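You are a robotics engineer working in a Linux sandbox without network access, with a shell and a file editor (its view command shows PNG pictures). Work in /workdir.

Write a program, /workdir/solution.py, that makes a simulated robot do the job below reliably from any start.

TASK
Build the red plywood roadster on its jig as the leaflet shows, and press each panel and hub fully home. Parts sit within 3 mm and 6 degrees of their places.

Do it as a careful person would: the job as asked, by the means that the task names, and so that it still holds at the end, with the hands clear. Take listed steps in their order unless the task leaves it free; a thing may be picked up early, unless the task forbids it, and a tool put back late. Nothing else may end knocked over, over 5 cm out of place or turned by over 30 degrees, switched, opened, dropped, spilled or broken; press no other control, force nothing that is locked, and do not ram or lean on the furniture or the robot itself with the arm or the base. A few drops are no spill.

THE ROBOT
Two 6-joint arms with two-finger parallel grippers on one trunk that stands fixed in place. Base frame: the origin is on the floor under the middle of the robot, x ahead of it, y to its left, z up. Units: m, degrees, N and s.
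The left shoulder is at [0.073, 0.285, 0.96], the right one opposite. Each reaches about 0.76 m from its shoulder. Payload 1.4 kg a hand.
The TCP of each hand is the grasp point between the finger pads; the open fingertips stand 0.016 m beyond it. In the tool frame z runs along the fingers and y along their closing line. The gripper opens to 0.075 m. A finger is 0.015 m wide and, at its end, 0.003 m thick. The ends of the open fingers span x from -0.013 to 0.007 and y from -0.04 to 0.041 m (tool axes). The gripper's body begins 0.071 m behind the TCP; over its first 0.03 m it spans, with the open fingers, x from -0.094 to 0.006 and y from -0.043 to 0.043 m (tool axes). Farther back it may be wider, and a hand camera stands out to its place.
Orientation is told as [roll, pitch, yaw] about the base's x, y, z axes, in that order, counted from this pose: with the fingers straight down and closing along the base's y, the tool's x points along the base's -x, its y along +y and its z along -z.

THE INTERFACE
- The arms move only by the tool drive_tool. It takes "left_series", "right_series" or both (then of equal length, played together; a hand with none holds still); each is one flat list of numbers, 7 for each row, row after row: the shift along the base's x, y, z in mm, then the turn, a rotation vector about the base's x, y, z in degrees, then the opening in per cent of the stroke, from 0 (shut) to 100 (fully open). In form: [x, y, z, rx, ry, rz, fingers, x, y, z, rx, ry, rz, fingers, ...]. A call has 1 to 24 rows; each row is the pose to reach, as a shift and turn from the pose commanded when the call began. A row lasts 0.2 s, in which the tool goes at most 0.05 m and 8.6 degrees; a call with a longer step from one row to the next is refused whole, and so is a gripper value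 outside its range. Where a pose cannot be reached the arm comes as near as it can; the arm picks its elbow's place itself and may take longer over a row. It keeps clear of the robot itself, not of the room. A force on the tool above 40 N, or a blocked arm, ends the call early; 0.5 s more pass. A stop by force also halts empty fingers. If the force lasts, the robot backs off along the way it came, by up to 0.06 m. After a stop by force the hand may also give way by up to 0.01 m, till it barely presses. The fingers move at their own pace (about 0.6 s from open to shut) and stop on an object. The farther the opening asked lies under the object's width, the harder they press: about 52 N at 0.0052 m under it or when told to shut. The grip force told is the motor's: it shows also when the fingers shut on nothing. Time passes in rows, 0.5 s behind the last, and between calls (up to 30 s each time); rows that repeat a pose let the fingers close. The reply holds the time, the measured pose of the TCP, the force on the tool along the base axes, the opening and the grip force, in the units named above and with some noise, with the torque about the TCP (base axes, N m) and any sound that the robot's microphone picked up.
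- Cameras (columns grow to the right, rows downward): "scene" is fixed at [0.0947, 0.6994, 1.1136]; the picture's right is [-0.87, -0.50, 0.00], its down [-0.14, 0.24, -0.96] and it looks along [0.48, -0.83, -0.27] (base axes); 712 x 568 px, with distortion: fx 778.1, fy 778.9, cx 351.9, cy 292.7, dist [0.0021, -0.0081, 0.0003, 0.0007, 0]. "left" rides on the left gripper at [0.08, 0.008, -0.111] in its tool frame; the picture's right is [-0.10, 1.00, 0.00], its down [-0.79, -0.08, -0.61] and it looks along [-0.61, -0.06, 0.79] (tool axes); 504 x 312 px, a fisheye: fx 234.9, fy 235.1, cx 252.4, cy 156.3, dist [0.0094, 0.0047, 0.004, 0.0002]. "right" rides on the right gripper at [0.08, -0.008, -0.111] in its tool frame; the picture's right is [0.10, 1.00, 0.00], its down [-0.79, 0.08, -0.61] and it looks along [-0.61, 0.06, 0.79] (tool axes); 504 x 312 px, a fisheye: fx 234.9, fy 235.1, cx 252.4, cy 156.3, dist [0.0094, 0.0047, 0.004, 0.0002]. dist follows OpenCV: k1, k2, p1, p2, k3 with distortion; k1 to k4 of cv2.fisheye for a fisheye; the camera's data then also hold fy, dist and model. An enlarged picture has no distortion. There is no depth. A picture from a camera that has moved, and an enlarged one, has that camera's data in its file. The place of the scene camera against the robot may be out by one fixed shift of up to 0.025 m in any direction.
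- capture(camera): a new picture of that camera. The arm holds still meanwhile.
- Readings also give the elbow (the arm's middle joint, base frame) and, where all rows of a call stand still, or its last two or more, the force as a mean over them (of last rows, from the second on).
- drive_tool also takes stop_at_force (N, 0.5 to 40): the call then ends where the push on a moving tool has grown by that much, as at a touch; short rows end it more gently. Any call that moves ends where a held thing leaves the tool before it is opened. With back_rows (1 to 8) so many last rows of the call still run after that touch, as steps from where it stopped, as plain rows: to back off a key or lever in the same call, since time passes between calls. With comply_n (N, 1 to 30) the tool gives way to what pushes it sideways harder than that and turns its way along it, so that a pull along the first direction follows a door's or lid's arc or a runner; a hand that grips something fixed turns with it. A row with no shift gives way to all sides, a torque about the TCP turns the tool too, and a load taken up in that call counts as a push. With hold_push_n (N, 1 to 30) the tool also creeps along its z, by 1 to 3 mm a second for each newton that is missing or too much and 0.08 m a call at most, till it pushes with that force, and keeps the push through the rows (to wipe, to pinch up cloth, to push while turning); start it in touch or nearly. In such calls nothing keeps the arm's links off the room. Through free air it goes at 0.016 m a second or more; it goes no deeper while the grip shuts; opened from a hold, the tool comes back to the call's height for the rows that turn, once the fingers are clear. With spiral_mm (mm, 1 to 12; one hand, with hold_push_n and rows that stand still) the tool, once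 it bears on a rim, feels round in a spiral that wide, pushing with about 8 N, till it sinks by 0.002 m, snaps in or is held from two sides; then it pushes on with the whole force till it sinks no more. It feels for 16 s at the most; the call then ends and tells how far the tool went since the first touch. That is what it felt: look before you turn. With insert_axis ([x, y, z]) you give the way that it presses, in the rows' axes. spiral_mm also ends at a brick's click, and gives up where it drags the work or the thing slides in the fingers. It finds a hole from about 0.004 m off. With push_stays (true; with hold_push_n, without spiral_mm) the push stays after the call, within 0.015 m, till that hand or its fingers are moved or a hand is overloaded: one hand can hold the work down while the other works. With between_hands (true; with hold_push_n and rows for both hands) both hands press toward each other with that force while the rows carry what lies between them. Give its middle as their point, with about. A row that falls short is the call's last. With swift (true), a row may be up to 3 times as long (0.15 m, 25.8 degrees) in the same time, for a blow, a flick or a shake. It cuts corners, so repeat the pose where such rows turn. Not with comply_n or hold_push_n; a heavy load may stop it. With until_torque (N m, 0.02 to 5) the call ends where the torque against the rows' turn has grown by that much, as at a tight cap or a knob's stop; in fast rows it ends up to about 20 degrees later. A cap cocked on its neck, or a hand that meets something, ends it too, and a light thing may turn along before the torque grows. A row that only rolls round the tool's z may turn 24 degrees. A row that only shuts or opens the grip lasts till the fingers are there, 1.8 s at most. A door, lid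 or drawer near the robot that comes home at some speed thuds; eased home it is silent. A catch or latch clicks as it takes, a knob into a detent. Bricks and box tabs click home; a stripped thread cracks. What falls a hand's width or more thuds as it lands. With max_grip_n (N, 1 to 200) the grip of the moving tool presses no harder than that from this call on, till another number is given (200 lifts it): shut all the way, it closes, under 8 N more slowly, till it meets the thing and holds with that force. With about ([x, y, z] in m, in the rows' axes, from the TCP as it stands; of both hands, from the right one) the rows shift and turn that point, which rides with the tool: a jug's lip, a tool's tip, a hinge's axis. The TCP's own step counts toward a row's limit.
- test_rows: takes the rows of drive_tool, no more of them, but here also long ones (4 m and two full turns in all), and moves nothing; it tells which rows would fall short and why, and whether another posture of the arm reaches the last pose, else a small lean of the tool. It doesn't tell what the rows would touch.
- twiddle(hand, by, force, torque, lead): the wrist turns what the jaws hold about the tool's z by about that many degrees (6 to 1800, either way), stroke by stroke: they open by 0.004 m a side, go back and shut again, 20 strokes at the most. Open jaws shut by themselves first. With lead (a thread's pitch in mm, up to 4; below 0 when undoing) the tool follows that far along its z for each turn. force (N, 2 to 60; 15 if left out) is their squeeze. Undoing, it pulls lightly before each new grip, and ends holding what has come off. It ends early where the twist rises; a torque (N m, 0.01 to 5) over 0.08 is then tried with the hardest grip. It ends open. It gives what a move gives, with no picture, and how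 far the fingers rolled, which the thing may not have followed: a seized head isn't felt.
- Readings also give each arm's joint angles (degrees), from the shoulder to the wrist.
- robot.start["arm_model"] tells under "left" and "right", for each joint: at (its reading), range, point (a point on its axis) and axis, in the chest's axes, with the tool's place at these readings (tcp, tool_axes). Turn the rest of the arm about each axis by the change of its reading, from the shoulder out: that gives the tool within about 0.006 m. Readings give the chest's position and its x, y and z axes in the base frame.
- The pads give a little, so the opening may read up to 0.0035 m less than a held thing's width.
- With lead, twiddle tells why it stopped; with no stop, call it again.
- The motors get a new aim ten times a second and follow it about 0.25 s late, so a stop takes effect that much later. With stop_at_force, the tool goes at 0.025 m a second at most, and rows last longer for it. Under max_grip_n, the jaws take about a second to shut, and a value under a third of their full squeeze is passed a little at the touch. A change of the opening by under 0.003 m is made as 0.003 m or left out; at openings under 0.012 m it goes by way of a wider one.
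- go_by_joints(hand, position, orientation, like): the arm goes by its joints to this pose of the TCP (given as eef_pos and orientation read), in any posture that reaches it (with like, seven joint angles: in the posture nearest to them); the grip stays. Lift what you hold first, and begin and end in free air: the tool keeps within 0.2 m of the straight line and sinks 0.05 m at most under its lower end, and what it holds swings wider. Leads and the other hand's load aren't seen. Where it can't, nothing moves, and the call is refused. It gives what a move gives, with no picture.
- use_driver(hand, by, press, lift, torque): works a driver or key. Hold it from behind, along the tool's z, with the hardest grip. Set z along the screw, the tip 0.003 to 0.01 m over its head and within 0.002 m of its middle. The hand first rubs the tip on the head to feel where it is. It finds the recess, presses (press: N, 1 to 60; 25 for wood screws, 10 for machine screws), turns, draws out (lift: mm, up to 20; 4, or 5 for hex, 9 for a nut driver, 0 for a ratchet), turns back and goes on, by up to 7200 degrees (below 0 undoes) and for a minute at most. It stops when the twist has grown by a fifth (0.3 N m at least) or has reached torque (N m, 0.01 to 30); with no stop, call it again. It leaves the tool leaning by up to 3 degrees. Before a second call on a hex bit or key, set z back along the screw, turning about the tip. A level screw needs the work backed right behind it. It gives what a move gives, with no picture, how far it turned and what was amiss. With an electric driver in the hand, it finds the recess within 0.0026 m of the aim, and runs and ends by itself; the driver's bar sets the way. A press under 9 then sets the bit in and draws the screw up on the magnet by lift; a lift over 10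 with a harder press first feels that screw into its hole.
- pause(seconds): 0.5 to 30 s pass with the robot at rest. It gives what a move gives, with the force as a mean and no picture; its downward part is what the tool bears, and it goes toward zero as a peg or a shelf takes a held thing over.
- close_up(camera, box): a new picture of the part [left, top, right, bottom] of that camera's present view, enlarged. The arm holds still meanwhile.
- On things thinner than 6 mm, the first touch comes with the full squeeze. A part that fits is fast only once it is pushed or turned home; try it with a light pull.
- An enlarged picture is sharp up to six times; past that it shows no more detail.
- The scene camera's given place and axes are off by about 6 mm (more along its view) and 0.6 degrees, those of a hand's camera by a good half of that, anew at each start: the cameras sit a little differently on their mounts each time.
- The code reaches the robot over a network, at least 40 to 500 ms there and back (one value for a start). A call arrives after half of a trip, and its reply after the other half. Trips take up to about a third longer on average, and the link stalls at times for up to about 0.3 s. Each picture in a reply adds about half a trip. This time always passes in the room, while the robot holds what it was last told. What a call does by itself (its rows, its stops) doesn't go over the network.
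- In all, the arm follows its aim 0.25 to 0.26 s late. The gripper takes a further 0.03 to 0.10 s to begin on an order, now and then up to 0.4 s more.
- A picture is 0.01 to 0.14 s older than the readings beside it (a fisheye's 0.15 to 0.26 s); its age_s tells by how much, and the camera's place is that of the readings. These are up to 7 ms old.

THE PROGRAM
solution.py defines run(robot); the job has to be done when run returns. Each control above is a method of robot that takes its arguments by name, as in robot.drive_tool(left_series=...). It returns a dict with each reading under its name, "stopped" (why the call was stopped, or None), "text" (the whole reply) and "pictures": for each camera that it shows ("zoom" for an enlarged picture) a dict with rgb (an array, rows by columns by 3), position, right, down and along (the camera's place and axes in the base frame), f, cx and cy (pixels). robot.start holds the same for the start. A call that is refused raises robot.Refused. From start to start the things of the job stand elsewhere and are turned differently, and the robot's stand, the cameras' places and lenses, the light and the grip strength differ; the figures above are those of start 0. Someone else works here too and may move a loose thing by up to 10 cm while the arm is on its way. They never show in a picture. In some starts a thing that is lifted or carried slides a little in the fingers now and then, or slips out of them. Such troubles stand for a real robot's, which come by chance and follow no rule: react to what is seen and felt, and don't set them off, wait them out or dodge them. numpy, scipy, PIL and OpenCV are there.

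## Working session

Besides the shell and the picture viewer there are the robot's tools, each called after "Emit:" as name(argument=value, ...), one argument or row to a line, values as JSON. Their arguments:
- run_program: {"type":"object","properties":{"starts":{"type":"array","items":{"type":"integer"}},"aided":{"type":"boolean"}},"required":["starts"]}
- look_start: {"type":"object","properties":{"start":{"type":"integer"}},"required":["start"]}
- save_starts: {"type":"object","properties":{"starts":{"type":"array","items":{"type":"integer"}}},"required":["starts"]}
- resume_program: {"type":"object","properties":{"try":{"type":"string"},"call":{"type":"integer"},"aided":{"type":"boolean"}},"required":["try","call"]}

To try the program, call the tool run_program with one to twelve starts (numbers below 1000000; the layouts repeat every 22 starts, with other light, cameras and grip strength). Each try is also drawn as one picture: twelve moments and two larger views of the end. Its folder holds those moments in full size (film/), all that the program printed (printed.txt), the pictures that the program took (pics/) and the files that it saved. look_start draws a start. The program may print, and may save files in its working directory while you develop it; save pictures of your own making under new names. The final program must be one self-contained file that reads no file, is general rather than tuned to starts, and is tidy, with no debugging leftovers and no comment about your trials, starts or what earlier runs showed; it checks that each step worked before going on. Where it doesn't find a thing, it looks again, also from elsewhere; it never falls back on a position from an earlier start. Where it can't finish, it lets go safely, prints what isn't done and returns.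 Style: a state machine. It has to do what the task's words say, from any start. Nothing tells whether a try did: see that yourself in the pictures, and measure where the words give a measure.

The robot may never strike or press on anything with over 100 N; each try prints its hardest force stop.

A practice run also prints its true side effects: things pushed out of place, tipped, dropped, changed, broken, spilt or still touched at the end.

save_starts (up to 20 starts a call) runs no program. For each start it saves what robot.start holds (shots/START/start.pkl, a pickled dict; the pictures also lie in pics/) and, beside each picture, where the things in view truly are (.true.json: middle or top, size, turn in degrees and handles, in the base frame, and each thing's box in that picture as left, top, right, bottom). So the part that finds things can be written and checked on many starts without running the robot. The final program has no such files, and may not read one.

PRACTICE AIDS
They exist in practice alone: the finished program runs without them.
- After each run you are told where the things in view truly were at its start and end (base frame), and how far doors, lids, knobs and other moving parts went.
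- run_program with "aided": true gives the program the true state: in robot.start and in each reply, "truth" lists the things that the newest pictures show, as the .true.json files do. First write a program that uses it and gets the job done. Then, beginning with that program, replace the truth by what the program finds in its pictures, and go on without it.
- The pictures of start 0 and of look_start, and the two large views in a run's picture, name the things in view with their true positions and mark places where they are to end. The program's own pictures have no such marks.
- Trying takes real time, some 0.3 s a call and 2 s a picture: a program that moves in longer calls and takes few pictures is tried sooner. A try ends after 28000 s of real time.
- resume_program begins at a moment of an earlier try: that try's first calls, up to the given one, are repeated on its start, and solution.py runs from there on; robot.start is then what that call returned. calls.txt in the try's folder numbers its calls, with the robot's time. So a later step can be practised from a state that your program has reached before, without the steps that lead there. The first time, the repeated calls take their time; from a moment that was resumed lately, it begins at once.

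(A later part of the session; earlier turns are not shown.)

```bash
cd /workdir; cat src/40_vision.py src/45_search.py; cat dev/kin.py dev/base0.py dev/base1.py dev/pm.py
```

```text
# ------------------------------------------------------------------------------------------------------------ vision

def tones(rgb):
    """Brightness and two colour ratios, on a scale that shade and colour cast only shift."""
    red, green, blue = np.moveaxis(np.log(np.maximum(rgb, 0) + 12.0), -1, 0)
    return np.stack([(red + green + blue) * 0.25, red - green, (blue - green) * 0.8], -1)


def agreement(seen, expected):
    """From 0 to 1: how well a change of tones across an edge agrees with the expected one."""
    seen_size, expected_size = norm(seen) + 1e-6, norm(expected) + 1e-6
    cosine = np.sum(seen * expected, -1) / (seen_size * expected_size)
    ratio = np.minimum(np.minimum(seen_size / expected_size * 1.8, expected_size / seen_size * 2.5), 1)
    return np.clip((cosine - 0.2) / 0.65, 0, 1) * ratio


class View:
    """A picture, with the camera that took it."""

    def __init__(self, picture, camera):
        self.camera = camera
        self.rgb = cv2.GaussianBlur(np.asarray(picture["rgb"], np.float32), (0, 0), 0.7)
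        self.size = np.array(self.rgb.shape[1::-1])
        self.focal = np.array([picture["f"], picture.get("fy", picture["f"])])
        self.centre = np.array([picture["cx"], picture["cy"]]) - 0.5
        self.bend = np.r_[np.asarray(picture["dist"])[::-1], 1] if picture.get("model") == "fisheye" else None

    def project(self, points):
        local = apply(inverse(self.camera.pose), points)
        if self.bend is None:
            return self.centre + self.focal * local[..., :2] / np.maximum(local[..., 2:], 1)
        angle = np.arctan2(norm(local[..., :2]), local[..., 2])[..., None]
        return self.centre + self.focal * unit(local[..., :2]) * angle * np.polyval(self.bend, angle ** 2)

    def rays(self, pixels):
        flat = (pixels - self.centre) / self.focal
        if self.bend is None:
            local = unit(np.c_[flat, np.ones(len(flat))])
        else:
            angle = radius = norm(flat)[:, None]
            for _ in range(5):
                angle = radius / np.polyval(self.bend, np.minimum(angle, 1.4) ** 2)
            local = np.c_[unit(flat) * np.sin(angle), np.cos(angle)]
        return local @ self.camera.pose[:3, :3].T

    def shows(self, pixels, margin=4):
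        inside = (pixels > margin).all(-1) & (pixels < self.size - 1 - margin).all(-1)
        return inside if self.bend is None else inside & (norm((pixels - self.centre) / self.focal) < 1.05)

    def sample(self, pixels, picture=None):
        pixels = pixels.astype(np.float32)
        return cv2.remap(self.rgb if picture is None else picture, pixels[..., 0], pixels[..., 1], cv2.INTER_LINEAR,
                         borderMode=cv2.BORDER_REPLICATE)


class Outline:
    """Points on the edges of some bodies that a view should show, with the change of tones expected across each."""

    def __init__(self, view, scene, bodies, gap=2.0, fine=False, cell=4):
        origin = view.camera.pose[:3, 3]
        kept = [body.shape.sharp | (not fine) for body in bodies]
        points = np.vstack([apply(body.pose, body.shape.points[keep]) for body, keep in zip(bodies, kept)])
        tangents = np.vstack([body.shape.tangents[keep] @ body.pose[:3, :3].T for body, keep in zip(bodies, kept)])
        owners = np.repeat(np.arange(len(bodies)), [keep.sum() for keep in kept])
        pixels = view.project(points)
        chosen = np.flatnonzero(view.shows(pixels))
        rays = points[chosen] - origin
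        chosen = chosen[cast(scene, origin, unit(rays))[0] > norm(rays) - 0.4]
        along = view.project(points[chosen] + tangents[chosen]) - pixels[chosen]
        across = unit(along)[:, ::-1] * (1, -1)
        keys = np.c_[pixels[chosen] // cell, np.round(np.arctan2(across[:, 1], across[:, 0]) % np.pi * 1.5)]
        first = np.unique(keys, axis=0, return_index=True)[1]
        chosen, across = chosen[first], across[first]

        offsets = np.array([-1.25, -0.4, 0.4, 1.25]) * gap
        probes = pixels[chosen, None] + offsets[:, None] * across[:, None]
        _, colour, normal, _ = cast(scene, origin, view.rays(probes.reshape(-1, 2)))
        tone = tones(shaded(colour, normal)).reshape(-1, 4, 3)
        step = tone[:, 2] - tone[:, 1]
        clutter = norm(tone[:, 0] - tone[:, 1]) + norm(tone[:, 3] - tone[:, 2])
        good = (norm(step) > 0.2) & (clutter < 0.5 * norm(step)) & (colour.reshape(-1, 4) != NOTHING).all(1)
        if not any(body.shape.slabs[0].face == HAND for body in bodies):
            good &= (colour.reshape(-1, 4) != HAND).all(1)
        chosen = chosen[good]

        self.view, self.gap = view, gap
        self.points, self.pixels, self.owners = points[chosen], pixels[chosen], owners[chosen]
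        self.across, self.step = across[good], step[good]
        self.weights = np.clip(norm(self.step) / 0.7, 0, 1)
        self.slopes = np.stack([view.project(self.points + axis) - self.pixels for axis in (X, Y, Z)], -1)

    def flow(self, pivot):
        """How each point moves in the picture when the bodies shift and turn about the pivot."""
        return np.concatenate([self.slopes, np.radians(np.cross((self.points - pivot)[:, None], self.slopes))], -1)

    def search(self, reach, count=4):
        """Finds the likeliest edges in the picture within reach of each point: their offsets and agreements."""
        margin = int(np.ceil(self.gap)) + 1
        steps = np.arange(-reach - margin, reach + margin + 1)
        line = self.pixels[:, None] + steps[:, None] * self.across[:, None]
        along = self.across[:, None, ::-1] * (1, -1)
        profile = sum(self.view.sample(line + side * along) for side in (-1, 0, 1)) / 3
        slope = norm(np.gradient(profile, axis=1))
        before, here, after = (slope[:, margin + k:len(steps) - margin + k] for k in (-1, 0, 1))
        tone, span = tones(profile), margin - 1
        seen = tone[:, margin + span:len(steps) - margin + span] - tone[:, margin - span:-margin - span]
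        score = agreement(seen, self.step[:, None]) * ((here >= before) & (here > after))
        score *= self.view.shows(line[:, margin:-margin], 2)
        offset = steps[margin:-margin] + np.clip(0.5 * (after - before) / (2 * here - before - after + 1e-6), -1, 1)
        best = np.argsort(-score, axis=1)[:, :count]
        self.offsets, self.scores = np.take_along_axis(offset, best, 1), np.take_along_axis(score, best, 1)
        return self

    def matches(self, tolerance):
        return (self.scores * np.exp(-0.5 * (self.offsets / tolerance) ** 2)).max(1)


def settle(outlines, pivot, doubt, done, start, widths):
    """The motion that brings outlines onto the edges found, given the doubt about a pose already moved by done."""
    rows = np.vstack([np.einsum("ni,nij->nj", outline.across, outline.flow(pivot)) for outline in outlines])
    offsets, scores, weights = (np.concatenate([getattr(outline, name) for outline in outlines])
                                for name in ("offsets", "scores", "weights"))
    prior, motion = np.linalg.inv(doubt), start
    worth = weights * min(0.5, 60 / weights.sum())
    for width in widths:
        misses = offsets - (rows @ motion)[:, None]
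        belief = scores * np.exp(-0.5 * (misses / width) ** 2)
        belief *= (worth / (belief.sum(1) + 0.15) / (0.5 * width) ** 2)[:, None]
        information = rows.T @ (rows * belief.sum(1)[:, None]) + prior
        motion = motion + np.linalg.solve(information, rows.T @ (belief * misses).sum(1) - prior @ (motion + done))
    misses = offsets - (rows @ motion)[:, None]
    quality = np.average((scores * np.exp(-0.5 * (misses / 1.2) ** 2)).max(1), weights=weights)
    return motion, quality, np.linalg.inv(information)


def first_guesses(outline, pivot, doubt, count):
    """Motions under which a whole outline lies on like edges of the picture, searched as wide as the doubt goes."""
    view, chosen = outline.view, np.random.default_rng(0).permutation(len(outline.pixels))[:260]
    flow, across, weights = outline.flow(pivot)[chosen], outline.across[chosen], outline.weights[chosen]
    mean = flow.mean(0)
    scatter = mean @ doubt @ mean.T
    gain = doubt @ mean.T @ np.linalg.inv(scatter)
    rest = doubt - gain @ mean @ doubt
    draws = np.random.default_rng(1).multivariate_normal(np.zeros(6), rest, 16, check_valid="ignore")
    strain = np.sqrt(np.mean(np.einsum("nij,kj->kni", flow, draws) ** 2))
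    reach = 2.6 * np.sqrt(np.diag(scatter)) + 2
    stride = max(1.5, reach.max() / 18)
    draws = np.vstack([np.zeros(6), draws[:int(np.clip(8 * (strain / stride - 0.5), 0, 16))]])
    grid = np.stack(np.meshgrid(*[np.arange(-r, r + stride, stride) for r in reach]), -1).reshape(-1, 2)
    distance = np.einsum("ni,ij,nj->n", grid, np.linalg.inv(scatter + np.eye(2)), grid)
    grid, distance = grid[distance < 9], distance[distance < 9]
    tone, span = tones(cv2.GaussianBlur(view.rgb, (0, 0), 0.45 * stride)), max(1.5, 0.9 * stride)
    found = []
    for draw in draws:
        pixels = (outline.pixels[chosen] + flow @ draw)[:, None] + grid
        seen = view.sample(pixels + span * across[:, None], tone) - view.sample(pixels - span * across[:, None], tone)
        score = weights @ agreement(seen, outline.step[chosen, None]) / weights.sum() - 0.004 * distance
        for _ in range(3):
            best = score.argmax()
            found.append((score[best], draw + gain @ grid[best]))
            score[norm(grid - grid[best]) < 2.5 * stride] = -1
    found.sort(key=lambda guess: -guess[0])
    return [motion for _, motion in found[:count]], stride


class Fit:
    """How well bodies matched a picture, on how much edge, and the doubt that is left."""

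    def __init__(self, quality=0.0, support=0.0, doubt=None):
        self.quality, self.support, self.doubt = quality, support, doubt


def align(views, scene, bodies, move, pivot, doubt, guesses=3):
    """Matches bodies to views. move(pose) is to displace the bodies against the cameras by that pose."""

    def outlines(reach, fine):
        found = [Outline(view, scene, bodies, 1.5 if view.bend is not None else 2.0, fine) for view in views]
        return [outline.search(reach) for outline in found if len(outline.pixels) > 5]

    def refine(done, reach, widths, fine):
        found = outlines(reach, fine)
        if not found:
            return done, Fit()
        motion, quality, left = settle(found, pivot, doubt, done, np.zeros(6), widths)
        move(twist(motion, pivot))
        return done + motion, Fit(quality, sum(outline.weights.sum() for outline in found), left)

    found = outlines(2, False)
    if not found:
        return Fit()
    starts, stride = first_guesses(max(found, key=lambda outline: len(outline.pixels)), pivot, doubt, guesses)
    width = max(2.5, 1.3 * stride)
    trials = []
    for start in starts:
        move(twist(start, pivot))
        done, fit = refine(start, int(2.5 * width), np.geomspace(width, 1.2, 14), False)
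        move(inverse(twist(done - start, pivot) @ twist(start, pivot)))
        trials.append((fit.quality - 0.004 * done @ np.linalg.solve(doubt, done), done))
        if fit.quality > 0.72:
            break
    done = max(trials, key=lambda trial: trial[0])[1]
    move(twist(done, pivot))
    done, fit = refine(done, 6, np.geomspace(2.5, 1.0, 10), False)
    return refine(done, 3, np.geomspace(1.3, 0.8, 6), all(view.bend is None for view in views))[1]


# ------------------------------------------------------------------------------------------------------------ search

CELL, REGION = 3.0, (270, 840, -620, 620)


def colour_maps(view, scene, height):
    """Maps of the level at a height, seen from above: which cells show, and which look like each kind of surface."""
    xs, ys = np.arange(REGION[0], REGION[1], CELL), np.arange(REGION[2], REGION[3], CELL)
    points = np.stack(np.meshgrid(xs, ys, [height], indexing="ij"), -1)[:, :, 0]
    pixels = view.project(points)
    origin = view.camera.pose[:3, 3]
    shown = view.shows(pixels)
    shown[shown] = cast(scene, origin, unit(points[shown] - origin))[3] < 0
    tone = tones(view.sample(pixels))
    nominal = tones(COLOURS)
    tone -= np.median(tone[shown & (tone[..., 1] < -0.3)], 0) * (1, 0, 0) - nominal[TABLE] * (1, 0, 0)
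    kinds = np.array([TABLE, PALE, BEECH, BURNT, RED, BLACK, WHITE])
    nearest = kinds[norm((tone[:, :, None] - nominal[kinds]) * (0.7, 1, 1)).argmin(-1)]
    nearest[tone[..., 1] < -0.35] = TABLE
    return shown, np.where(shown, nearest, NOTHING)


def places(maps, size, inside, outside, count):
    """The likeliest poses on the table of a rectangle, by the worth of each colour inside it and round it."""
    shown, colours = maps
    worth = np.zeros((2, len(COLOURS)), np.float32)
    for row, values in zip(worth, (inside, outside)):
        row[list(values)] = list(values.values())
    layers = np.dstack([worth[0][colours], worth[1][colours]])
    side = int(np.hypot(*shown.shape))
    inner = tuple(int(length / CELL) | 1 for length in size[::-1])
    outer = tuple(length + 8 for length in inner)
    found = []
    for yaw in range(0, 180, 6):
        matrix = cv2.getRotationMatrix2D((shown.shape[1] / 2, shown.shape[0] / 2), -yaw, 1)
        matrix[:, 2] += (side - shown.shape[1]) / 2, (side - shown.shape[0]) / 2
        turned = cv2.warpAffine(layers, matrix, (side, side))
        within, around = cv2.blur(turned, inner), cv2.blur(turned[..., 1], outer)
        share = np.prod(inner) / np.prod(outer)
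        score = within[..., 0] + 0.6 * (around - share * within[..., 1]) / (1 - share)
        for _ in range(count):
            _, best, _, spot = cv2.minMaxLoc(score)
            column, row = cv2.invertAffineTransform(matrix) @ (*spot, 1)
            found.append((best, REGION[0] + row * CELL, REGION[2] + column * CELL, yaw))
            cv2.circle(score, spot, min(inner), -9, -1)
    chosen = []
    for score, x, y, yaw in sorted(found, reverse=True):
        if score > 0.3 and all(np.hypot(x - other[0], y - other[1]) > 0.6 * min(size) for other in chosen):
            chosen.append((x, y, yaw))
    return [shift(x, y, TABLE_HEIGHT) @ turn(yaw * Z) for x, y, yaw in chosen[:count]]
import numpy as np
from scipy.spatial.transform import Rotation as Rot
SIDE={'left':1,'right':-1}
QLO=np.array([-148,-88,2,-88,2,-118.]);QHI=np.array([173,118,175,88,178,118.])
def rx(a):
    c,s=np.cos(np.radians(a)),np.sin(np.radians(a));return np.array([[1,0,0],[0,c,-s],[0,s,c]])
def ry(a):
    c,s=np.cos(np.radians(a)),np.sin(np.radians(a));return np.array([[c,0,s],[0,1,0],[-s,0,c]])
def rz(a):
    c,s=np.cos(np.radians(a)),np.sin(np.radians(a));return np.array([[c,-s,0],[s,c,0],[0,0,1]])
T0=np.array([[0,0,1],[0,1,0],[-1,0,0.]])
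def fk(h,q,full=False):
    s=SIDE[h];b=np.array([60,300*s,960.])
    R1=rz(-s*q[0]);p2=b+R1@[20,0,0]
    p3=p2+R1@ry(q[1])@[0,0,264]
    R3=R1@ry(q[1]+q[2]-90);p4=p3+R3@[245,0,60]
    R4=R3@ry(q[3]);p5=p4+R4@[74,0,0]
    R5=R4@rz(s*(q[4]-90));R6=R5@rx(-s*q[5])
    p=p5+R6@[166.3,0,-44]
    if full:
        ax=np.array([[0,0,-s],R1[:,1],R1[:,1],R1[:,1],s*R4[:,2],-s*R5[:,0]]);pt=np.array([b,p2,p3,p4,p5,p5])
        return p,R6@T0,np.hstack([np.cross(ax,p-pt),ax]).T,pt
    return p,R6@T0
def ik(h,p,R):
    s=SIDE[h];b=np.array([60,300*s,960.])
    w=p-166.3*R[:,2]-44*R[:,0]-b
    az=np.degrees(np.arctan2(w[1],w[0]));L=rz(-az)@R
    a=np.degrees(np.arcsin(np.clip(L[1,2],-1,1)));ph=np.degrees(np.arctan2(-L[2,2],L[0,2]))
    if ph<-90: ph+=360
    r=np.hypot(w[0],w[1])-20-74*np.cos(np.radians(ph));z=w[2]+74*np.sin(np.radians(ph))
    l2=np.hypot(245,60);d=np.hypot(r,z);c=(d*d-264**2-l2**2)/(2*264*l2)
    if abs(c)>1: return None
    e=np.arccos(c);q2=np.degrees(np.arctan2(r,z)-np.arctan2(l2*np.sin(e),264+l2*c));q3=np.degrees(e+np.arctan2(60,245))
    M=(ry(ph)@rz(a)).T@L@T0.T
    return np.array([-s*az,q2,q3,ph-(q2+q3-90),90+s*a,-s*np.degrees(np.arctan2(M[2,1],M[1,1]))])
def ok(q,m=2): return q is not None and (q>QLO+m).all() and (q<QHI-m).all()
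import numpy as np, time, pickle
from scipy.spatial.transform import Rotation as Rot
R0=np.diag([-1.,1,-1])
def rpy(r,p,y): return Rot.from_euler('xyz',[r,p,y],degrees=True).as_matrix()@R0
class B:
    def __init__(s,robot):
        s.r=robot; s.last=robot.start; s.g={h:min(100,robot.start[h+'_grip_width']/0.075*100) for h in('left','right')}; s.log=[]; s.n=0
    def pose(s,h):
        return np.array(s.last[h+'_eef_pos'])*1000, rpy(*s.last[h+'_orientation'])
    def rec(s,kind,r,**k):
        s.n+=1
        s.log.append(dict(kind=kind,n=s.n,args=k,r={a:b for a,b in r.items() if a!='pictures'},pics={c:{a:b for a,b in p.items() if a!='rgb'} for c,p in r.get('pictures',{}).items()}))
        if 'left_eef_pos' in r: s.last=r
        return r
    def rows(s,h,rows,**k):
        t=time.time()
        r=s.r.drive_tool(**{h+'_series':[float(v) for row in rows for v in row]},**k)
        r['real']=time.time()-t
        return s.rec('drive',r,h=h,rows=np.array(rows),**k)
    def rel(s,h,d,w=(0,0,0),g=None,step=30,astep=7,hold=0,**k):
        d=np.array(d,float);w=np.array(w,float)
        if g is not None: s.g[h]=g
        n=int(max(1,np.ceil(np.linalg.norm(d)/step),np.ceil(np.linalg.norm(w)/astep)))
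        while n+hold>24:
            f=20/n
            s.rows(h,[list(d*f*(i+1)/20)+list(w*f*(i+1)/20)+[s.g[h]] for i in range(20)],**k)
            d=d*(1-f);w=w*(1-f);n-=20
        return s.rows(h,[list(d*min(1,(i+1)/n))+list(w*min(1,(i+1)/n))+[s.g[h]] for i in range(n+hold)],**k)
    def goto(s,h,p,R,it=2,v=False,**k):
        for i in range(it):
            p0,Rc=s.pose(h)
            r=s.rel(h,np.array(p)-p0,Rot.from_matrix(R@Rc.T).as_rotvec(degrees=True),**k)
            p0,Rc=s.pose(h)
            if v: print(h,'err',np.round(p0-p,1),np.round(Rot.from_matrix(Rc@R.T).as_rotvec(degrees=True),1),r[h+'_force'],r['stopped'],round(r['real'],1))
        return r
    def cap(s,c):
        return s.rec('cap',s.r.capture(camera=c),c=c)
    def zoom(s,c,box):
        return s.rec('zoom',s.r.close_up(camera=c,box=box),c=c,box=box)
    def save(s): pickle.dump(s.log,open('log.pkl','wb'))
CAM={'left':np.array([80,8,-111.]),'right':np.array([80,-8,-111.])}
def eul(R): return list(Rot.from_matrix(R@R0.T).as_euler('xyz',degrees=True))
def viewpose(h,tgt,dist,elev,az,off=20):
    R=rz(az)@ry(-(90-elev-(37.6-off)))@R0
    d=rz(az)@np.array([np.cos(np.radians(elev)),0,-np.sin(np.radians(elev))])
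    return np.array(tgt)-dist*d-R@CAM[h],R
def go(b,h,p,R):
    q=ik(h,p,R)
    if not ok(q): print('unreachable',h,p,q);return False
    try: b.rec('go',b.r.go_by_joints(hand=h,position=list(p/1000),orientation=eul(R)))
    except b.r.Refused as e: print('refused',e);return False
    b.rel(h,[0,0,0],hold=4);return True
def fish(c,P):
    v=np.array(P)-c['position']*1000;x,y,z=v@c['right'],v@c['down'],v@c['along']
    r=np.hypot(x,y);t=np.arctan2(r,z);return c['cx']+c['f']*t*x/r,c['cy']+c['f']*t*y/r
def shot(b,h,tgts,w=60):
    c=b.cap(h)['pictures'][h]
    for t in tgts:
        u,v=fish(c,t);u=np.clip(u,w,504-w);v=np.clip(v,w,312-w)
        b.zoom(h,[u-w,v-w,u+w,v+w])
# parametric models for dimension fitting
import sys,numpy as np,json,os
sys.path.insert(0,'/workdir/dev')
from tools import load,campose,rundir,mont,rect
for f in ('10_geometry','20_solids','40_vision'): exec(open('/workdir/src/%s.py'%f).read())
np.set_printoptions(precision=2,suppress=True,linewidth=170)
ACROSS,ALONG=frame(Y,Z),frame(X,Z)
P0=dict(
 fx0=-115,fx1=115,fy=35.5,fr=5,s1=-103.5,s2=-36,s3=-14,s4=46,s5=103,fsw=3.2,fsl=8,
 ax0=-70,ax1=70,aw=44,ah=20,ab=0,an=32.5,anw=3.2,anz=11,anc=1.5,al=59,az0=3,az1=13,ac=1.5,
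 b0=-124,b1=-115,by=42,bz=-3,bx2=-120,bx3=-116,by2=25,
 se0=8,se1=35,se2=41,sey=25,sez=12,sez2=30,
 cx=21,cy0=36,cy1=42,cz=-2,jy=30,jx0=-110,jx1=110,jz=-30,stx0=-133,stx1=-125,sty=15,stz=-2,rtx0=116,rtx1=124,
 # side
 x0=-113,x1=127,top=35.5,top2=40,sz=21,sw=3.2,sc=1.5,d0=-1,d1=33,dz=28,cir=7.5,cirx=15,cirz=17,h0=-23,h1=-3,bsz=11,
 e1x=126,e1z=10,e2x=124,e2z=28,e3x=116,e3z=34,e4x=110,lv0=-91,lv1=-45,lz0=15,lz1=30,dr0=-2,dr1=33,
 # cross
 pw=43,ptop=51,psh=43,pshw=28,p1u=30,p1z=37,p2u=40,p2z=35.6,p3z=32.7,pleg=6.7,pn=32.5,pnw=3.2,pnz=21,pnc=1.5,ptc=1.5,tr=10,tt=6,tw=15,
 hr=8,hz=21,lr=5.3,lu=32.8,lz=28.8,gz0=6,gz1=37,gp=6,gw=.8,tlr=4,tlu=33,tlz=29,plu=16,pl0=13,pl1=25,
 w1u=43,w1z=40,w2u=38,w2z=45,w3u=34,w3z=74,w4u=25,wtop=83,wi0u=29,wi0z=50,wi1u=26,wi1z=73,w5u=31,w5z=79,w4z=81,wi2z=75,
 # covers
 c0=-114,c1=-25,cw=28,cn=24,cx2=-82,cs1=10.2,cs2=15.2,csw=3.15,cs1x=-103.5,cs2x=-36,st0=-97,st1=-42,stw=5,
 k0=36,k1=116,k2=93,k3=114,k3w=18,ks1=15.2,ks2=6.2,ks1x=46,ks2x=103,rx=74,r0=9,r1=17,
 # wheel
 wr=28,wh=6.2,w6=3.75,w6r=18.3,wr0=24,wr1=25,ur=13,uw=3.1,uh=5.1,
 # racks
 rsx=130,rsy=35,rsg=21,rso=7,rcx=52,rcy=105,rcg=38,rcp=50,rwx=55.5,rwy=110,rwg=42,rww=45,rh=10,rb=-7,
)
def slots(xs,top,bot,w,c):
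    o=[]
    for x,t0,t1 in xs:
        s=np.sign(t0-bot)
        o+=[(x+s*(w+c),t0),(x+s*w,t0-s*c),(x+s*w,bot),(x-s*w,bot),(x-s*w,t1-s*c),(x-s*(w+c),t1)]
    return o
def rounded(u0,u1,v0,v1,r,n=4):
    return arc(u1-r,v1-r,r,0,90,n)+arc(u0+r,v1-r,r,90,180,n)+arc(u0+r,v0+r,r,180,270,n)+arc(u1-r,v0+r,r,270,360,n)
def build(P,which=None):
    p=type('p',(),P);S={}
    def chassis():
        sl=[rectangle(x-p.fsw,x+p.fsw,-p.fsl,p.fsl) for x in (p.s1,p.s2,p.s3,p.s4,p.s5)]
        ax=mirrored([(p.aw,p.ab),(p.aw,p.az0),(p.al-p.ac,p.az0),(p.al,p.az0+p.ac),(p.al,p.az1-p.ac),(p.al-p.ac,p.az1),(p.aw,p.az1),(p.aw,p.ah)]+slots([(p.an,p.ah,p.ah)],p.ah,p.anz,p.anw,p.anc))
        bum=[(-v,u) for u,v in mirrored([(p.by-4,-p.b1),(p.by,-p.bx3),(p.by,-p.bx2),(p.by2,-p.b0)])]
        return [Slab(rounded(p.fx0,p.fx1,-p.fy,p.fy,p.fr),sl,pose=shift(0,0,-3)),
          Slab(ax,pose=shift(p.ax0,0,0)@ACROSS),Slab(ax,pose=shift(p.ax1,0,0)@ACROSS),
          Slab(bum,face=BLACK,pose=shift(0,0,p.bz)),
          block(p.se0,p.se1,-p.sey,p.sey,0,p.sez,LEATHER),block(p.se1,p.se2,-p.sey,p.sey,0,p.sez2,LEATHER),
          block(p.jx0,p.jx1,-p.jy,p.jy,p.jz,-6,BEECH),block(-p.cx,p.cx,p.cy0,p.cy1,p.jz,p.cz,BEECH),block(-p.cx,p.cx,-p.cy1,-p.cy0,p.jz,p.cz,BEECH),
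          block(p.stx0,p.stx1,-p.sty,p.sty,p.jz,p.stz,BEECH),block(p.rtx0,p.rtx1,-p.sty,p.sty,p.jz,p.stz,BEECH)]
    def side():
        t=np.linspace(0,np.pi,9)
        o=[(p.x0,0)]+slots([(p.ax0,0,0),(p.ax1,0,0)],0,p.bsz,p.sw,p.sc)+[(p.x1-8,0),(p.e1x,p.e1z),(p.x1,19),(p.e2x,p.e2z),(p.e3x,p.e3z),(p.e4x,p.top)]
        o+=slots([(p.s5,p.top,p.top),(p.s4,p.top,p.top)],0,p.sz,p.sw,p.sc)
        o+=list(zip((p.d0+p.d1)/2+(p.d1-p.d0)/2*np.cos(t),p.top-(p.top-p.dz)*np.sin(t)))+[(p.h1,p.top2)]
        o+=slots([(p.s3,p.top2,p.top2)],0,p.sz,p.sw,p.sc)+[(p.h0,p.top2),(p.h0-3,p.top)]+slots([(p.s2,p.top,p.top),(p.s1,p.top,p.top)],0,p.sz,p.sw,p.sc)+[(p.x0,p.top)]
        return [Slab(o,prints=[(circle(p.cirx,p.cirz,p.cir),WHITE)],face=RED,pose=ALONG)]
    def feet():
        return [(8-1.5,-6),(8,-4.5),(8,0)]+slots([(p.pn,0,p.pleg)],0,p.pnz,p.pnw,p.pnc)+[(p.pw,p.pleg)]
    def cross(t):
        return mirrored(feet()+[(p.pw,p.p3z),(p.p2u,p.p2z),(p.p1u,p.p1z),(p.pshw,p.psh),(t,p.psh),(t,p.ptop-p.ptc),(t-p.ptc,p.ptop)])
    def wall(): return [Slab(cross(p.tw),[circle(0,p.hz,p.hr)],pose=ACROSS)]
    def radiator(): return [Slab(cross(p.tr),prints=[(circle(s*p.lu,p.lz,p.lr,16),YELLOW) for s in(-1,1)]+[(rectangle(k*p.gp-p.gw,k*p.gp+p.gw,p.gz0,p.gz1),METAL) for k in range(-3,4)],face=BLACK,pose=ACROSS)]
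    def tailboard(): return [Slab(cross(p.tt),prints=[(circle(s*p.tlu,p.tlz,p.tlr,16),ORANGE) for s in(-1,1)]+[(rectangle(-p.plu,p.plu,p.pl0,p.pl1),WHITE)],face=RED,pose=ACROSS)]
    def windscreen(): return [Slab(mirrored(feet()+[(p.w1u,p.w1z),(p.w2u,p.w2z),(p.w3u,p.w3z),(p.w5u,p.w5z),(p.w4u,p.w4z),(0,p.wtop)]),[mirrored([(p.wi0u,p.wi0z),(p.wi1u,p.wi1z),(0,p.wi2z)])],pose=ACROSS)]
    sw=lambda h:[(v,u) for u,v in mirrored(h)]
    def cover(): return [Slab(sw([(p.cn-2,p.c0),(p.cn,p.c0+2),(p.cw,p.cx2),(p.cw,p.c1-2),(p.cw-2,p.c1)]),[rectangle(p.cs1x-p.csw,p.cs1x+p.csw,-p.cs1,p.cs1),rectangle(p.cs2x-p.csw,p.cs2x+p.csw,-p.cs2,p.cs2)],[(rectangle(p.st0,p.st1,-p.stw,p.stw),WHITE)],face=RED)]
    def deck(): return [Slab(sw([(p.cw-2,p.k0),(p.cw,p.k0+2),(p.cw,p.k2),(p.k3w,p.k3),(0,p.k1)]),[rectangle(p.ks1x-p.csw,p.ks1x+p.csw,-p.ks1,p.ks1),rectangle(p.ks2x-p.csw,p.ks2x+p.csw,-p.ks2,p.ks2)],[(circle(p.rx,0,p.r1,32),BLACK),(circle(p.rx,0,p.r0),RED)],face=RED)]
    def wheel(): return [Slab(circle(0,0,p.wr,48),[circle(0,0,p.wh)]+[circle(u,v,p.w6,16) for u,v in circle(0,0,p.w6r,6)],[(circle(0,0,p.wr1,48),WHITE),(circle(0,0,p.wr0,48),BLACK)],face=BLACK,pose=ALONG)]
    def hub(): return [Slab(circle(0,0,p.ur,32),[rectangle(-p.uw,p.uw,-p.uh,p.uh)],pose=ALONG)]
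    def rs(): return [block(-p.rsy,p.rsy,-p.rsx,p.rsx,p.rb,p.rh,BEECH)]
    def rc(): return [block(-p.rcx,p.rcx,-p.rcy,p.rcy,p.rb,p.rh,BEECH)]
    def rw(): return [block(-p.rwx,p.rwx,-p.rwy,p.rwy,p.rb,p.rh,BEECH)]
    F=dict(chassis=chassis,side=side,wall=wall,radiator=radiator,tailboard=tailboard,windscreen=windscreen,cover=cover,deck=deck,wheel=wheel,hub=hub,rs=rs,rc=rc,rw=rw)
    return {k:F[k]() for k in (which or F)}
def params():
    P=dict(P0)
    if os.path.exists('/workdir/dev/P.json'): P.update(json.load(open('/workdir/dev/P.json')))
    return P
TABLE_S=Shape(Slab(rectangle(200,1000,-700,700),thickness=20,face=TABLE,rim=TABLE,pose=shift(0,0,730),sharp=False))
def world(P,start,jig):
    S={k:Shape(*v) for k,v in build(P).items()};p=type('p',(),P)
    th=json.load(open(f'/workdir/shots/{start}/pics/000_scene.true.json'))['things']
    g=lambda n:[t for t in th if n in t['name']]
    c=lambda n:np.mean([t['centre'] for t in g(n)],0)*1000
    B={'table':Body('table',TABLE_S),'chassis':Body('chassis',S['chassis'],shift(jig[0],jig[1],770)@turn([0,0,jig[2]]))}
    def add(n,s,l,c=None): B[n]=Body(n,S[s],l,B[c] if c else None)
    add('rs','rs',shift(*c('body side')[:2],747)@turn([0,0,g('body side')[0]['yaw']+180]))
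    for i,s in enumerate((-1,1)): add('side%d'%i,'side',shift(s*p.rsg,p.rso,0)@turn([0,0,-90]),'rs')
    add('rc','rc',shift(*c('cross wall')[:2],747)@turn([0,0,g('cross wall')[0]['yaw']+90]))
    for n,s,x,y in (('radiator','radiator',-1,1),('tailboard','tailboard',-1,-1),('wall0','wall',0,1),('wall1','wall',0,-1),('windscreen','windscreen',1,0)): add(n,s,shift(x*p.rcg,y*p.rcp,6),'rc')
    add('rw','rw',shift(*c('road wheel')[:2],747)@turn([0,0,g('road wheel')[0]['yaw']+90])@shift(-p.rwg/2,0,0))
    for i in range(4):
        add('wheel%d'%i,'wheel',shift(p.rwg*(i//2),p.rww*(1-2*(i%2)),28)@turn([0,0,90]),'rw')
        add('hub%d'%i,'hub',shift(-p.rwg,90-60*i,13)@turn([0,0,90]),'rw')
    add('cover','cover',shift(c('engine'))@turn([0,0,g('engine')[0]['yaw']+90])@shift(69.5,0,0))
    add('deck','deck',shift(c('rear deck'))@turn([0,0,g('rear deck')[0]['yaw']+90])@shift(-76,0,0))
    return B
def overlay(view,scene,bodies,sc=2,col=(0,255,255)):
    im=cv2.resize(view.raw[:,:,::-1],None,fx=sc,fy=sc,interpolation=cv2.INTER_CUBIC)
    o=view.camera.pose[:3,3]
    pts=np.vstack([apply(b.pose,b.shape.points) for b in bodies]);px=view.project(pts);k=view.shows(px,0)
    pts,px=pts[k],px[k];k=cast(scene,o,unit(pts-o))[0]>norm(pts-o)-.4
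    for u,v in px[k]: cv2.circle(im,(int(((u+.5)*sc-.5)*16),int(((v+.5)*sc-.5)*16)),12,col,-1,cv2.LINE_AA,4)
    return im
def mkviews(run,ns):
    c=load(run,ns[0]);cam=Body('cam',None,campose(c));V=[]
    for n in ns:
        c=load(run,n);v=View(c,cam);v.raw=c['rgb'];v.n=(run,n);V.append(v)
    return cam,V
```

```bash
cd /workdir; cat dev/tools.py dev/mont.py dev/f6.py dev/e8.py; ls runs/011_start3 runs/011_start3/pics; cat runs/011_start3/calls.txt | head -60; cat shots/3/pics/000_scene.true.json | head -c 2500
```

```text
import json,glob,pickle,cv2,numpy as np
from kin import *
from mont import mont
np.set_printoptions(precision=2,suppress=True,linewidth=170)
def rundir(n): return glob.glob('/workdir/runs/%03d_*'%n)[0]
def load(run,n):
    f=glob.glob(rundir(run)+'/pics/%03d_*.png'%n)[0]
    c=json.load(open(f[:-4]+'.json'))
    for k in ('position','right','down','along'): c[k]=np.array(c[k])
    c['rgb']=cv2.imread(f)[:,:,::-1].copy()
    return c
def pose4(R=np.eye(3),p=(0,0,0)):
    T=np.eye(4);T[:3,:3]=R;T[:3,3]=p;return T
def campose(c):
    U,_,Vt=np.linalg.svd(np.array([c['right'],c['down'],c['along']]).T)
    return pose4(U@Vt,c['position']*1000)
def rect(c,M,ur,vr,s=6,grid=5,gain=1.0):
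    """M: plane frame in camera frame (u=x, v=y)"""
    u=np.arange(ur[0],ur[1],1/s)+.5/s;v=np.arange(vr[1],vr[0],-1/s)-.5/s
    U,V=np.meshgrid(u,v);P=U[...,None]*M[:3,0]+V[...,None]*M[:3,1]+M[:3,3]
    x=c['cx']+c['f']*P[...,0]/P[...,2];y=c['cy']+c['f']*P[...,1]/P[...,2]
    im=cv2.remap(c['rgb'][:,:,::-1],x.astype('f4'),y.astype('f4'),cv2.INTER_CUBIC)
    im=np.clip(255*(im/255.)**(1/gain),0,255).astype('u1')
    if grid:
        ov=im.copy()
        for a in range(int(np.ceil(ur[0]/grid))*grid,int(ur[1])+1,grid):
            X=int(round((a-ur[0])*s));cv2.line(ov,(X,0),(X,im.shape[0]),(255,255,255) if a%(2*grid) else (0,255,255),1)
        for a in range(int(np.ceil(vr[0]/grid))*grid,int(vr[1])+1,grid):
            Y=int(round((vr[1]-a)*s));cv2.line(ov,(0,Y),(im.shape[1],Y),(255,255,255) if a%(2*grid) else (0,255,255),1)
        im=cv2.addWeighted(im,.7,ov,.3,0)
        for a in range(int(np.ceil(ur[0]/grid/2))*grid*2,int(ur[1])+1,grid*2): cv2.putText(im,str(a),(int((a-ur[0])*s)-8,12),0,.4,(255,255,0),1)
        for a in range(int(np.ceil(vr[0]/grid/2))*grid*2,int(vr[1])+1,grid*2): cv2.putText(im,str(a),(0,int((vr[1]-a)*s)+4),0,.4,(255,255,0),1)
    return im
def projfull(c,P):
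    x,y,z=P[...,0],P[...,1],P[...,2]
    if c.get('model')=='fisheye':
        r=np.hypot(x,y);t=np.arctan2(r,z);k=c['dist'];t=t*(1+k[0]*t**2+k[1]*t**4+k[2]*t**6+k[3]*t**8)
        return np.stack([c['cx']+c['f']*t*x/r,c['cy']+c['fy']*t*y/r],-1)
    x=x/z;y=y/z
    if c.get('model')=='radial':
        k1,k2,p1,p2,k3=c['dist'];r=x*x+y*y;s=1+k1*r+k2*r*r+k3*r**3
        x,y=x*s+2*p1*x*y+p2*(r+2*x*x),y*s+p1*(r+2*y*y)+2*p2*x*y
    return np.stack([c['cx']+c['f']*x,c['cy']+c.get('fy',c['f'])*y],-1)
def truecam(s,cam,v=False):
    from scipy.optimize import least_squares
    d=pickle.load(open(f'/workdir/shots/{s}/start.pkl','rb'));c=d['pictures'][cam];T=campose(c)
    th=json.load(open(f'/workdir/shots/{s}/pics/000_{cam}.true.json'))['things']
    C=[];B=[]
    H,W=c['rgb'].shape[:2]
    for t in th:
        if 'windscreen' in t['name']: continue
        sz=np.array(t['size'])*500
        if t['tilt']==90: sz=sz[[0,2,1]]
        b=t['box']
        if b[0]<2 or b[1]<2 or b[2]>W-3 or b[3]>H-3: continue
        C.append(np.array([[a,b_,c_] for a in(-1,1) for b_ in(-1,1) for c_ in (-1,1)])*sz@rz(t['yaw']).T+np.array(t['centre'])*1000);B.append(b)
    C=np.array(C);B=np.array(B)
    def TT(x): return pose4(Rot.from_rotvec(x[3:6],degrees=True).as_matrix()@T[:3,:3],T[:3,3]+x[:3])
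    def f(x):
        M=np.linalg.inv(TT(x));uv=projfull(c,C@M[:3,:3].T+M[:3,3])
        return (np.hstack([uv.min(1)-x[6],uv.max(1)+x[7]])-B).ravel()
    r=least_squares(f,np.zeros(8),loss='soft_l1')
    if v>1: print(r.fun.reshape(-1,4))
    if v: print(s,cam,r.x,len(B),np.abs(r.fun).mean().round(2))
    return TT(r.x)
import sys,cv2,numpy as np,glob
def mont(files,cols=3,out='/workdir/pics/a.png',sc=1):
    ims=[]
    for f in files:
        im=cv2.imread(f) if isinstance(f,str) else f.copy()
        if isinstance(f,str): cv2.putText(im,f.split('/')[-1][:-4],(3,14),0,.5,(0,255,255),1)
        ims.append(im)
    H=max(i.shape[0] for i in ims);W=max(i.shape[1] for i in ims)
    ims=[cv2.copyMakeBorder(i,0,H-i.shape[0],0,W-i.shape[1],0) for i in ims]
    while len(ims)%cols: ims.append(ims[0]*0)
    g=np.vstack([np.hstack(ims[i:i+cols]) for i in range(0,len(ims),cols)])
    if sc!=1: g=cv2.resize(g,None,fx=sc,fy=sc,interpolation=cv2.INTER_AREA if sc<1 else cv2.INTER_CUBIC)
    cv2.imwrite(out,g)
if __name__=='__main__':
    run=glob.glob('/workdir/runs/%03d_*'%int(sys.argv[1]))[0]
    fs=[f for n in sys.argv[4:] for f in sorted(glob.glob(run+'/pics/%03d_*.png'%int(n)))]
    mont(fs,int(sys.argv[2]),sc=float(sys.argv[3]))
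from ba import *
import glob
from base0 import rpy
F=dict(z0=16,f0=5.5,b0=-4,t0=1.7,z1=14.5,f1=7,b1=-5.9,t1=2,z2=-13.5,f2=7,b2=-35.6,t2=6.3,z3=-24,f3=7,b3=-48,t3=10.2,z4=-36,b4=-68,z5=-54,f5=7,b5=-94,t5=22,g3=.8,g5=3,z6=-60)
def fb(P,which):
    p=type('p',(),P);k=(p.z4-p.z3)/(p.z5-p.z3);m=lambda a,b:a+(b-a)*k
    L=[(p.b0,p.f0,0,p.t0,p.z0),(p.b1,p.f1,0,p.t1,p.z1),(p.b2,p.f2,0,p.t2,p.z2),(p.b3,p.f3,p.g3,p.t3,p.z3),(p.b4,m(p.f3,p.f5),m(p.g3,p.g5),m(p.t3,p.t5),p.z4),(p.b5,p.f5,p.g5,p.t5,p.z5),(p.b5,p.f5,p.g5,p.t5,p.z6)]
    o={}
    for n,s in(('fa',1),('fb',-1)):
        M=[(a,b,c*s,d*s,z) for a,b,c,d,z in L];o[n]=[Taper(a,b,HAND,True) for a,b in zip(M,M[1:])]
    o['palm']=[block(-94,9,-60,60,-110,-60,HAND)]
    return {k:o[k] for k in which}
S={k:Shape(*v) for k,v in fb(F,['fa','fb','palm']).items()}
def hand(w,cam):
    back=Body('back',Shape(block(-20,20,-20,20,1000,1010,TABLE)),None,cam);back.shape.slabs=[block(-3000,3000,-3000,3000,1000,1010,TABLE)];back.shape.radius=1e5
    return dict(fa=Body('fa',S['fa'],shift(0,w/2,0)),fb=Body('fb',S['fb'],shift(0,-w/2,0)),palm=Body('palm',S['palm']),back=back)
def tool(d,h): 
    T=shift(np.array(d[h+'_eef_pos'])*1000);T[:3,:3]=rpy(*d[h+'_orientation']);return T
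def ld(f):
    c=json.load(open(f[:-4]+'.json'))
    for k in ('position','right','down','along'): c[k]=np.array(c[k])
    c['rgb']=cv2.imread(f)[:,:,::-1].copy();return c
def view(c,cam):
    v=View(c,cam);v.raw=c['rgb'];return v
G=[];CM=[]
for run in sorted(glob.glob('../runs/011*')):
    L=pickle.load(open(run+'/log.pkl','rb'));fs=sorted(glob.glob(run+'/pics/*zoom.png'));i=0;cams={}
    for l in L:
        if 'left_eef_pos' in l['r']: r=l['r']
        if l['kind']=='zoom':
            h=l['args']['c'];c=ld(fs[i]);i+=1
            if h not in cams:
                cam=cams[h]=Body('cam',None,inverse(tool(r,h))@campose(c));cam.nominal=cam.pose;cam.prior=1/np.array([3.5]*3+[.35]*3)**2;CM.append((run[-7:],h,cam));new=True
            cam=cams[h];B=hand(r[h+'_grip_width']*1000,cam);V=[view(c,cam)]
            if new:
                def mv(T): cam.pose=inverse(T)@cam.pose
                fit=align(V,list(B.values()),[B['fa'],B['fb']],mv,cam.pose[:3,3].copy(),spread(4,.35));new=False;print(round(fit.quality,2),end=' ')
            if i%6 in(1,4,0): G.append((cam,V,B,['fa','fb']))
G2=[]
bundle(F,G+G2,['z0','z6','f1','f0','z1','b0','t0','z3','z4','z5','b5','g3','g5'],[(9,5),(6,3),(4,2),(3,1.2),(3,1.2)],fb)
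for n,h,c in CM: print(n,h,difference(c.pose,c.nominal))
print(np.mean([difference(c.pose,c.nominal) for _,_,c in CM],0),np.std([difference(c.pose,c.nominal) for _,_,c in CM],0))
for h in('left','right'): print(h,np.mean([c.nominal for _,k,c in CM if k==h],0)[:3].round(4).tolist())
show(G[:3]+G[9:12],'a.png',3,1)
def run(robot):
    b=B(robot)
    for h in ('right','left'):
        s=SIDE[h]
        go(b,h,np.array([390,340*s,1000.]),R0)
    for h in ('right','left'):
        s=SIDE[h]
        b.cap(h)
        go(b,h,np.array([390,90*s,1000.]),R0);b.cap(h)
        go(b,h,np.array([500,340*s,900.]),rpy(0,15,0))
        for g in (100,45,0):
            b.rel(h,[0,0,0],g=g,hold=6)
            b.zoom(h,[152,100,352,300])
            b.zoom(h,[252-70,90,252+70,230] if g==100 else [252-45,100,252+45,190])
        go(b,h,np.array([390,340*s,1000.]),R0);b.cap(h)
    b.save()
runs/011_start3:
calls.txt
film
film.png
log.pkl
pics
printed.txt
solution.py

runs/011_start3/pics:
000_left.json
000_left.png
000_right.json
000_right.png
000_scene.json
000_scene.png
006_right.json
006_right.png
007_right.json
007_right.png
009_zoom.json
009_zoom.png
010_zoom.json
010_zoom.png
013_zoom.json
013_zoom.png
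014_zoom.json
014_zoom.png
016_zoom.json
016_zoom.png
017_zoom.json
017_zoom.png
021_right.json
021_right.png
022_left.json
022_left.png
023_left.json
023_left.png
025_zoom.json
025_zoom.png
026_zoom.json
026_zoom.png
028_zoom.json
028_zoom.png
030_zoom.json
030_zoom.png
032_zoom.json
032_zoom.png
033_zoom.json
033_zoom.png
037_left.json
037_left.png
1 1.1 s go_by_joints
2 2.7 s drive_tool
3 4.1 s go_by_joints
4 5.7 s drive_tool
5 5.8 s capture
6 6.0 s capture
7 8.0 s drive_tool
8 8.1 s close_up
9 8.3 s close_up
10 10.7 s drive_tool
11 10.8 s close_up
12 11.0 s close_up
13 13.3 s drive_tool
14 13.4 s close_up
15 13.5 s close_up
16 14.4 s go_by_joints
17 16.0 s drive_tool
18 16.1 s capture
19 16.2 s capture
20 16.4 s capture
21 18.5 s drive_tool
22 18.6 s close_up
23 18.7 s close_up
24 21.0 s drive_tool
25 21.1 s close_up
26 21.2 s close_up
27 23.5 s drive_tool
28 23.6 s close_up
29 23.7 s close_up
30 24.6 s go_by_joints
31 26.2 s drive_tool
32 26.3 s capture
{"time_s": 0.0, "things": [{"name": "black road wheel", "centre": [0.39, -0.28, 0.775], "size": [0.056, 0.056, 0.006], "yaw": -100.0, "tilt": 90, "foot_top_z": [0.746, 0.803], "box": [383, 275, 397, 308]}, {"name": "black road wheel", "centre": [0.375, -0.368, 0.775], "size": [0.056, 0.056, 0.006], "yaw": -100.0, "tilt": 90, "foot_top_z": [0.747, 0.803], "box": [398, 258, 410, 289]}, {"name": "black road wheel", "centre": [0.432, -0.286, 0.775], "size": [0.056, 0.056, 0.006], "yaw": -100.0, "tilt": 90, "foot_top_z": [0.746, 0.803], "box": [358, 273, 372, 306]}, {"name": "black road wheel", "centre": [0.417, -0.375, 0.775], "size": [0.056, 0.056, 0.006], "yaw": -100.0, "tilt": 90, "foot_top_z": [0.747, 0.803], "box": [374, 256, 387, 287]}, {"name": "red body side", "centre": [0.539, 0.185, 0.767], "size": [0.006, 0.24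, 0.04], "yaw": -154.0, "tilt": 0, "foot_top_z": [0.747, 0.787], "box": [184, 393, 218, 539]}, {"name": "red body side", "centre": [0.577, 0.204, 0.767], "size": [0.006, 0.24, 0.04], "yaw": -154.0, "tilt": 0, "foot_top_z": [0.747, 0.787], "box": [147, 398, 169, 549]}, {"name": "black radiator", "centre": [0.352, 0.206, 0.775], "size": [0.086, 0.006, 0.057], "yaw": -100.0, "tilt": 0, "foot_top_z": [0.747, 0.804], "box": [359, 442, 392, 518]}, {"name": "red tailboard", "centre": [0.335, 0.108, 0.775], "size": [0.086, 0.006, 0.057], "yaw": -100.0, "tilt": 0, "foot_top_z": [0.747, 0.804], "box": [389, 395, 416, 458]}, {"name": "pale cross wall", "centre": [0.39, 0.2, 0.775], "size": [0.086, 0.006, 0.057], "yaw": -100.0, "tilt": 0, "foot_top_z": [0.747, 0.804], "box": [320, 435, 356, 510]}, {"name": "pale cross wall", "centre": [0.372, 0.101, 0.775], "size": [0.086, 0.006, 0.057], "yaw": -100.0, "tilt": 0, "foot_top_z": [0.747, 0.804], "box": [354, 389, 383, 452]}, {"name": "big windscreen", "centre": [0.425, 0.143, 0.791], "size": [0.086, 0.017, 0.089], "yaw": -100.0, "tilt": 2, "foot_top_z": [0.747, 0.836], "box": [301, 374, 338, 471]}, {"name": "striped engine cover", "centre": [0.523, -0.329, 0.757], "size": [0.056, 0.089, 0.006], "yaw": -109.0, "tilt": 0, "foot_top_z": [0.754, 0.76], "box": [285, 278, 344, 298]}, {"name": "red rear deck", "centre": [0.607, -0.444, 0.757], "size": [0.056, 0.08, 0.006], "yaw": -116.0, "tilt": 0, "foot_top_z": [0.754, 0.76], "box": [262, 256, 309, 274]}, {"name": "pale hub", "centre": [0.356, -0.228, 0.76], "size": [0.026, 0.026, 0.006], "yaw": 80.0, "tilt": 90, "foot_top_z": [0.747, 0.773], "box": [405, 307, 412,
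```

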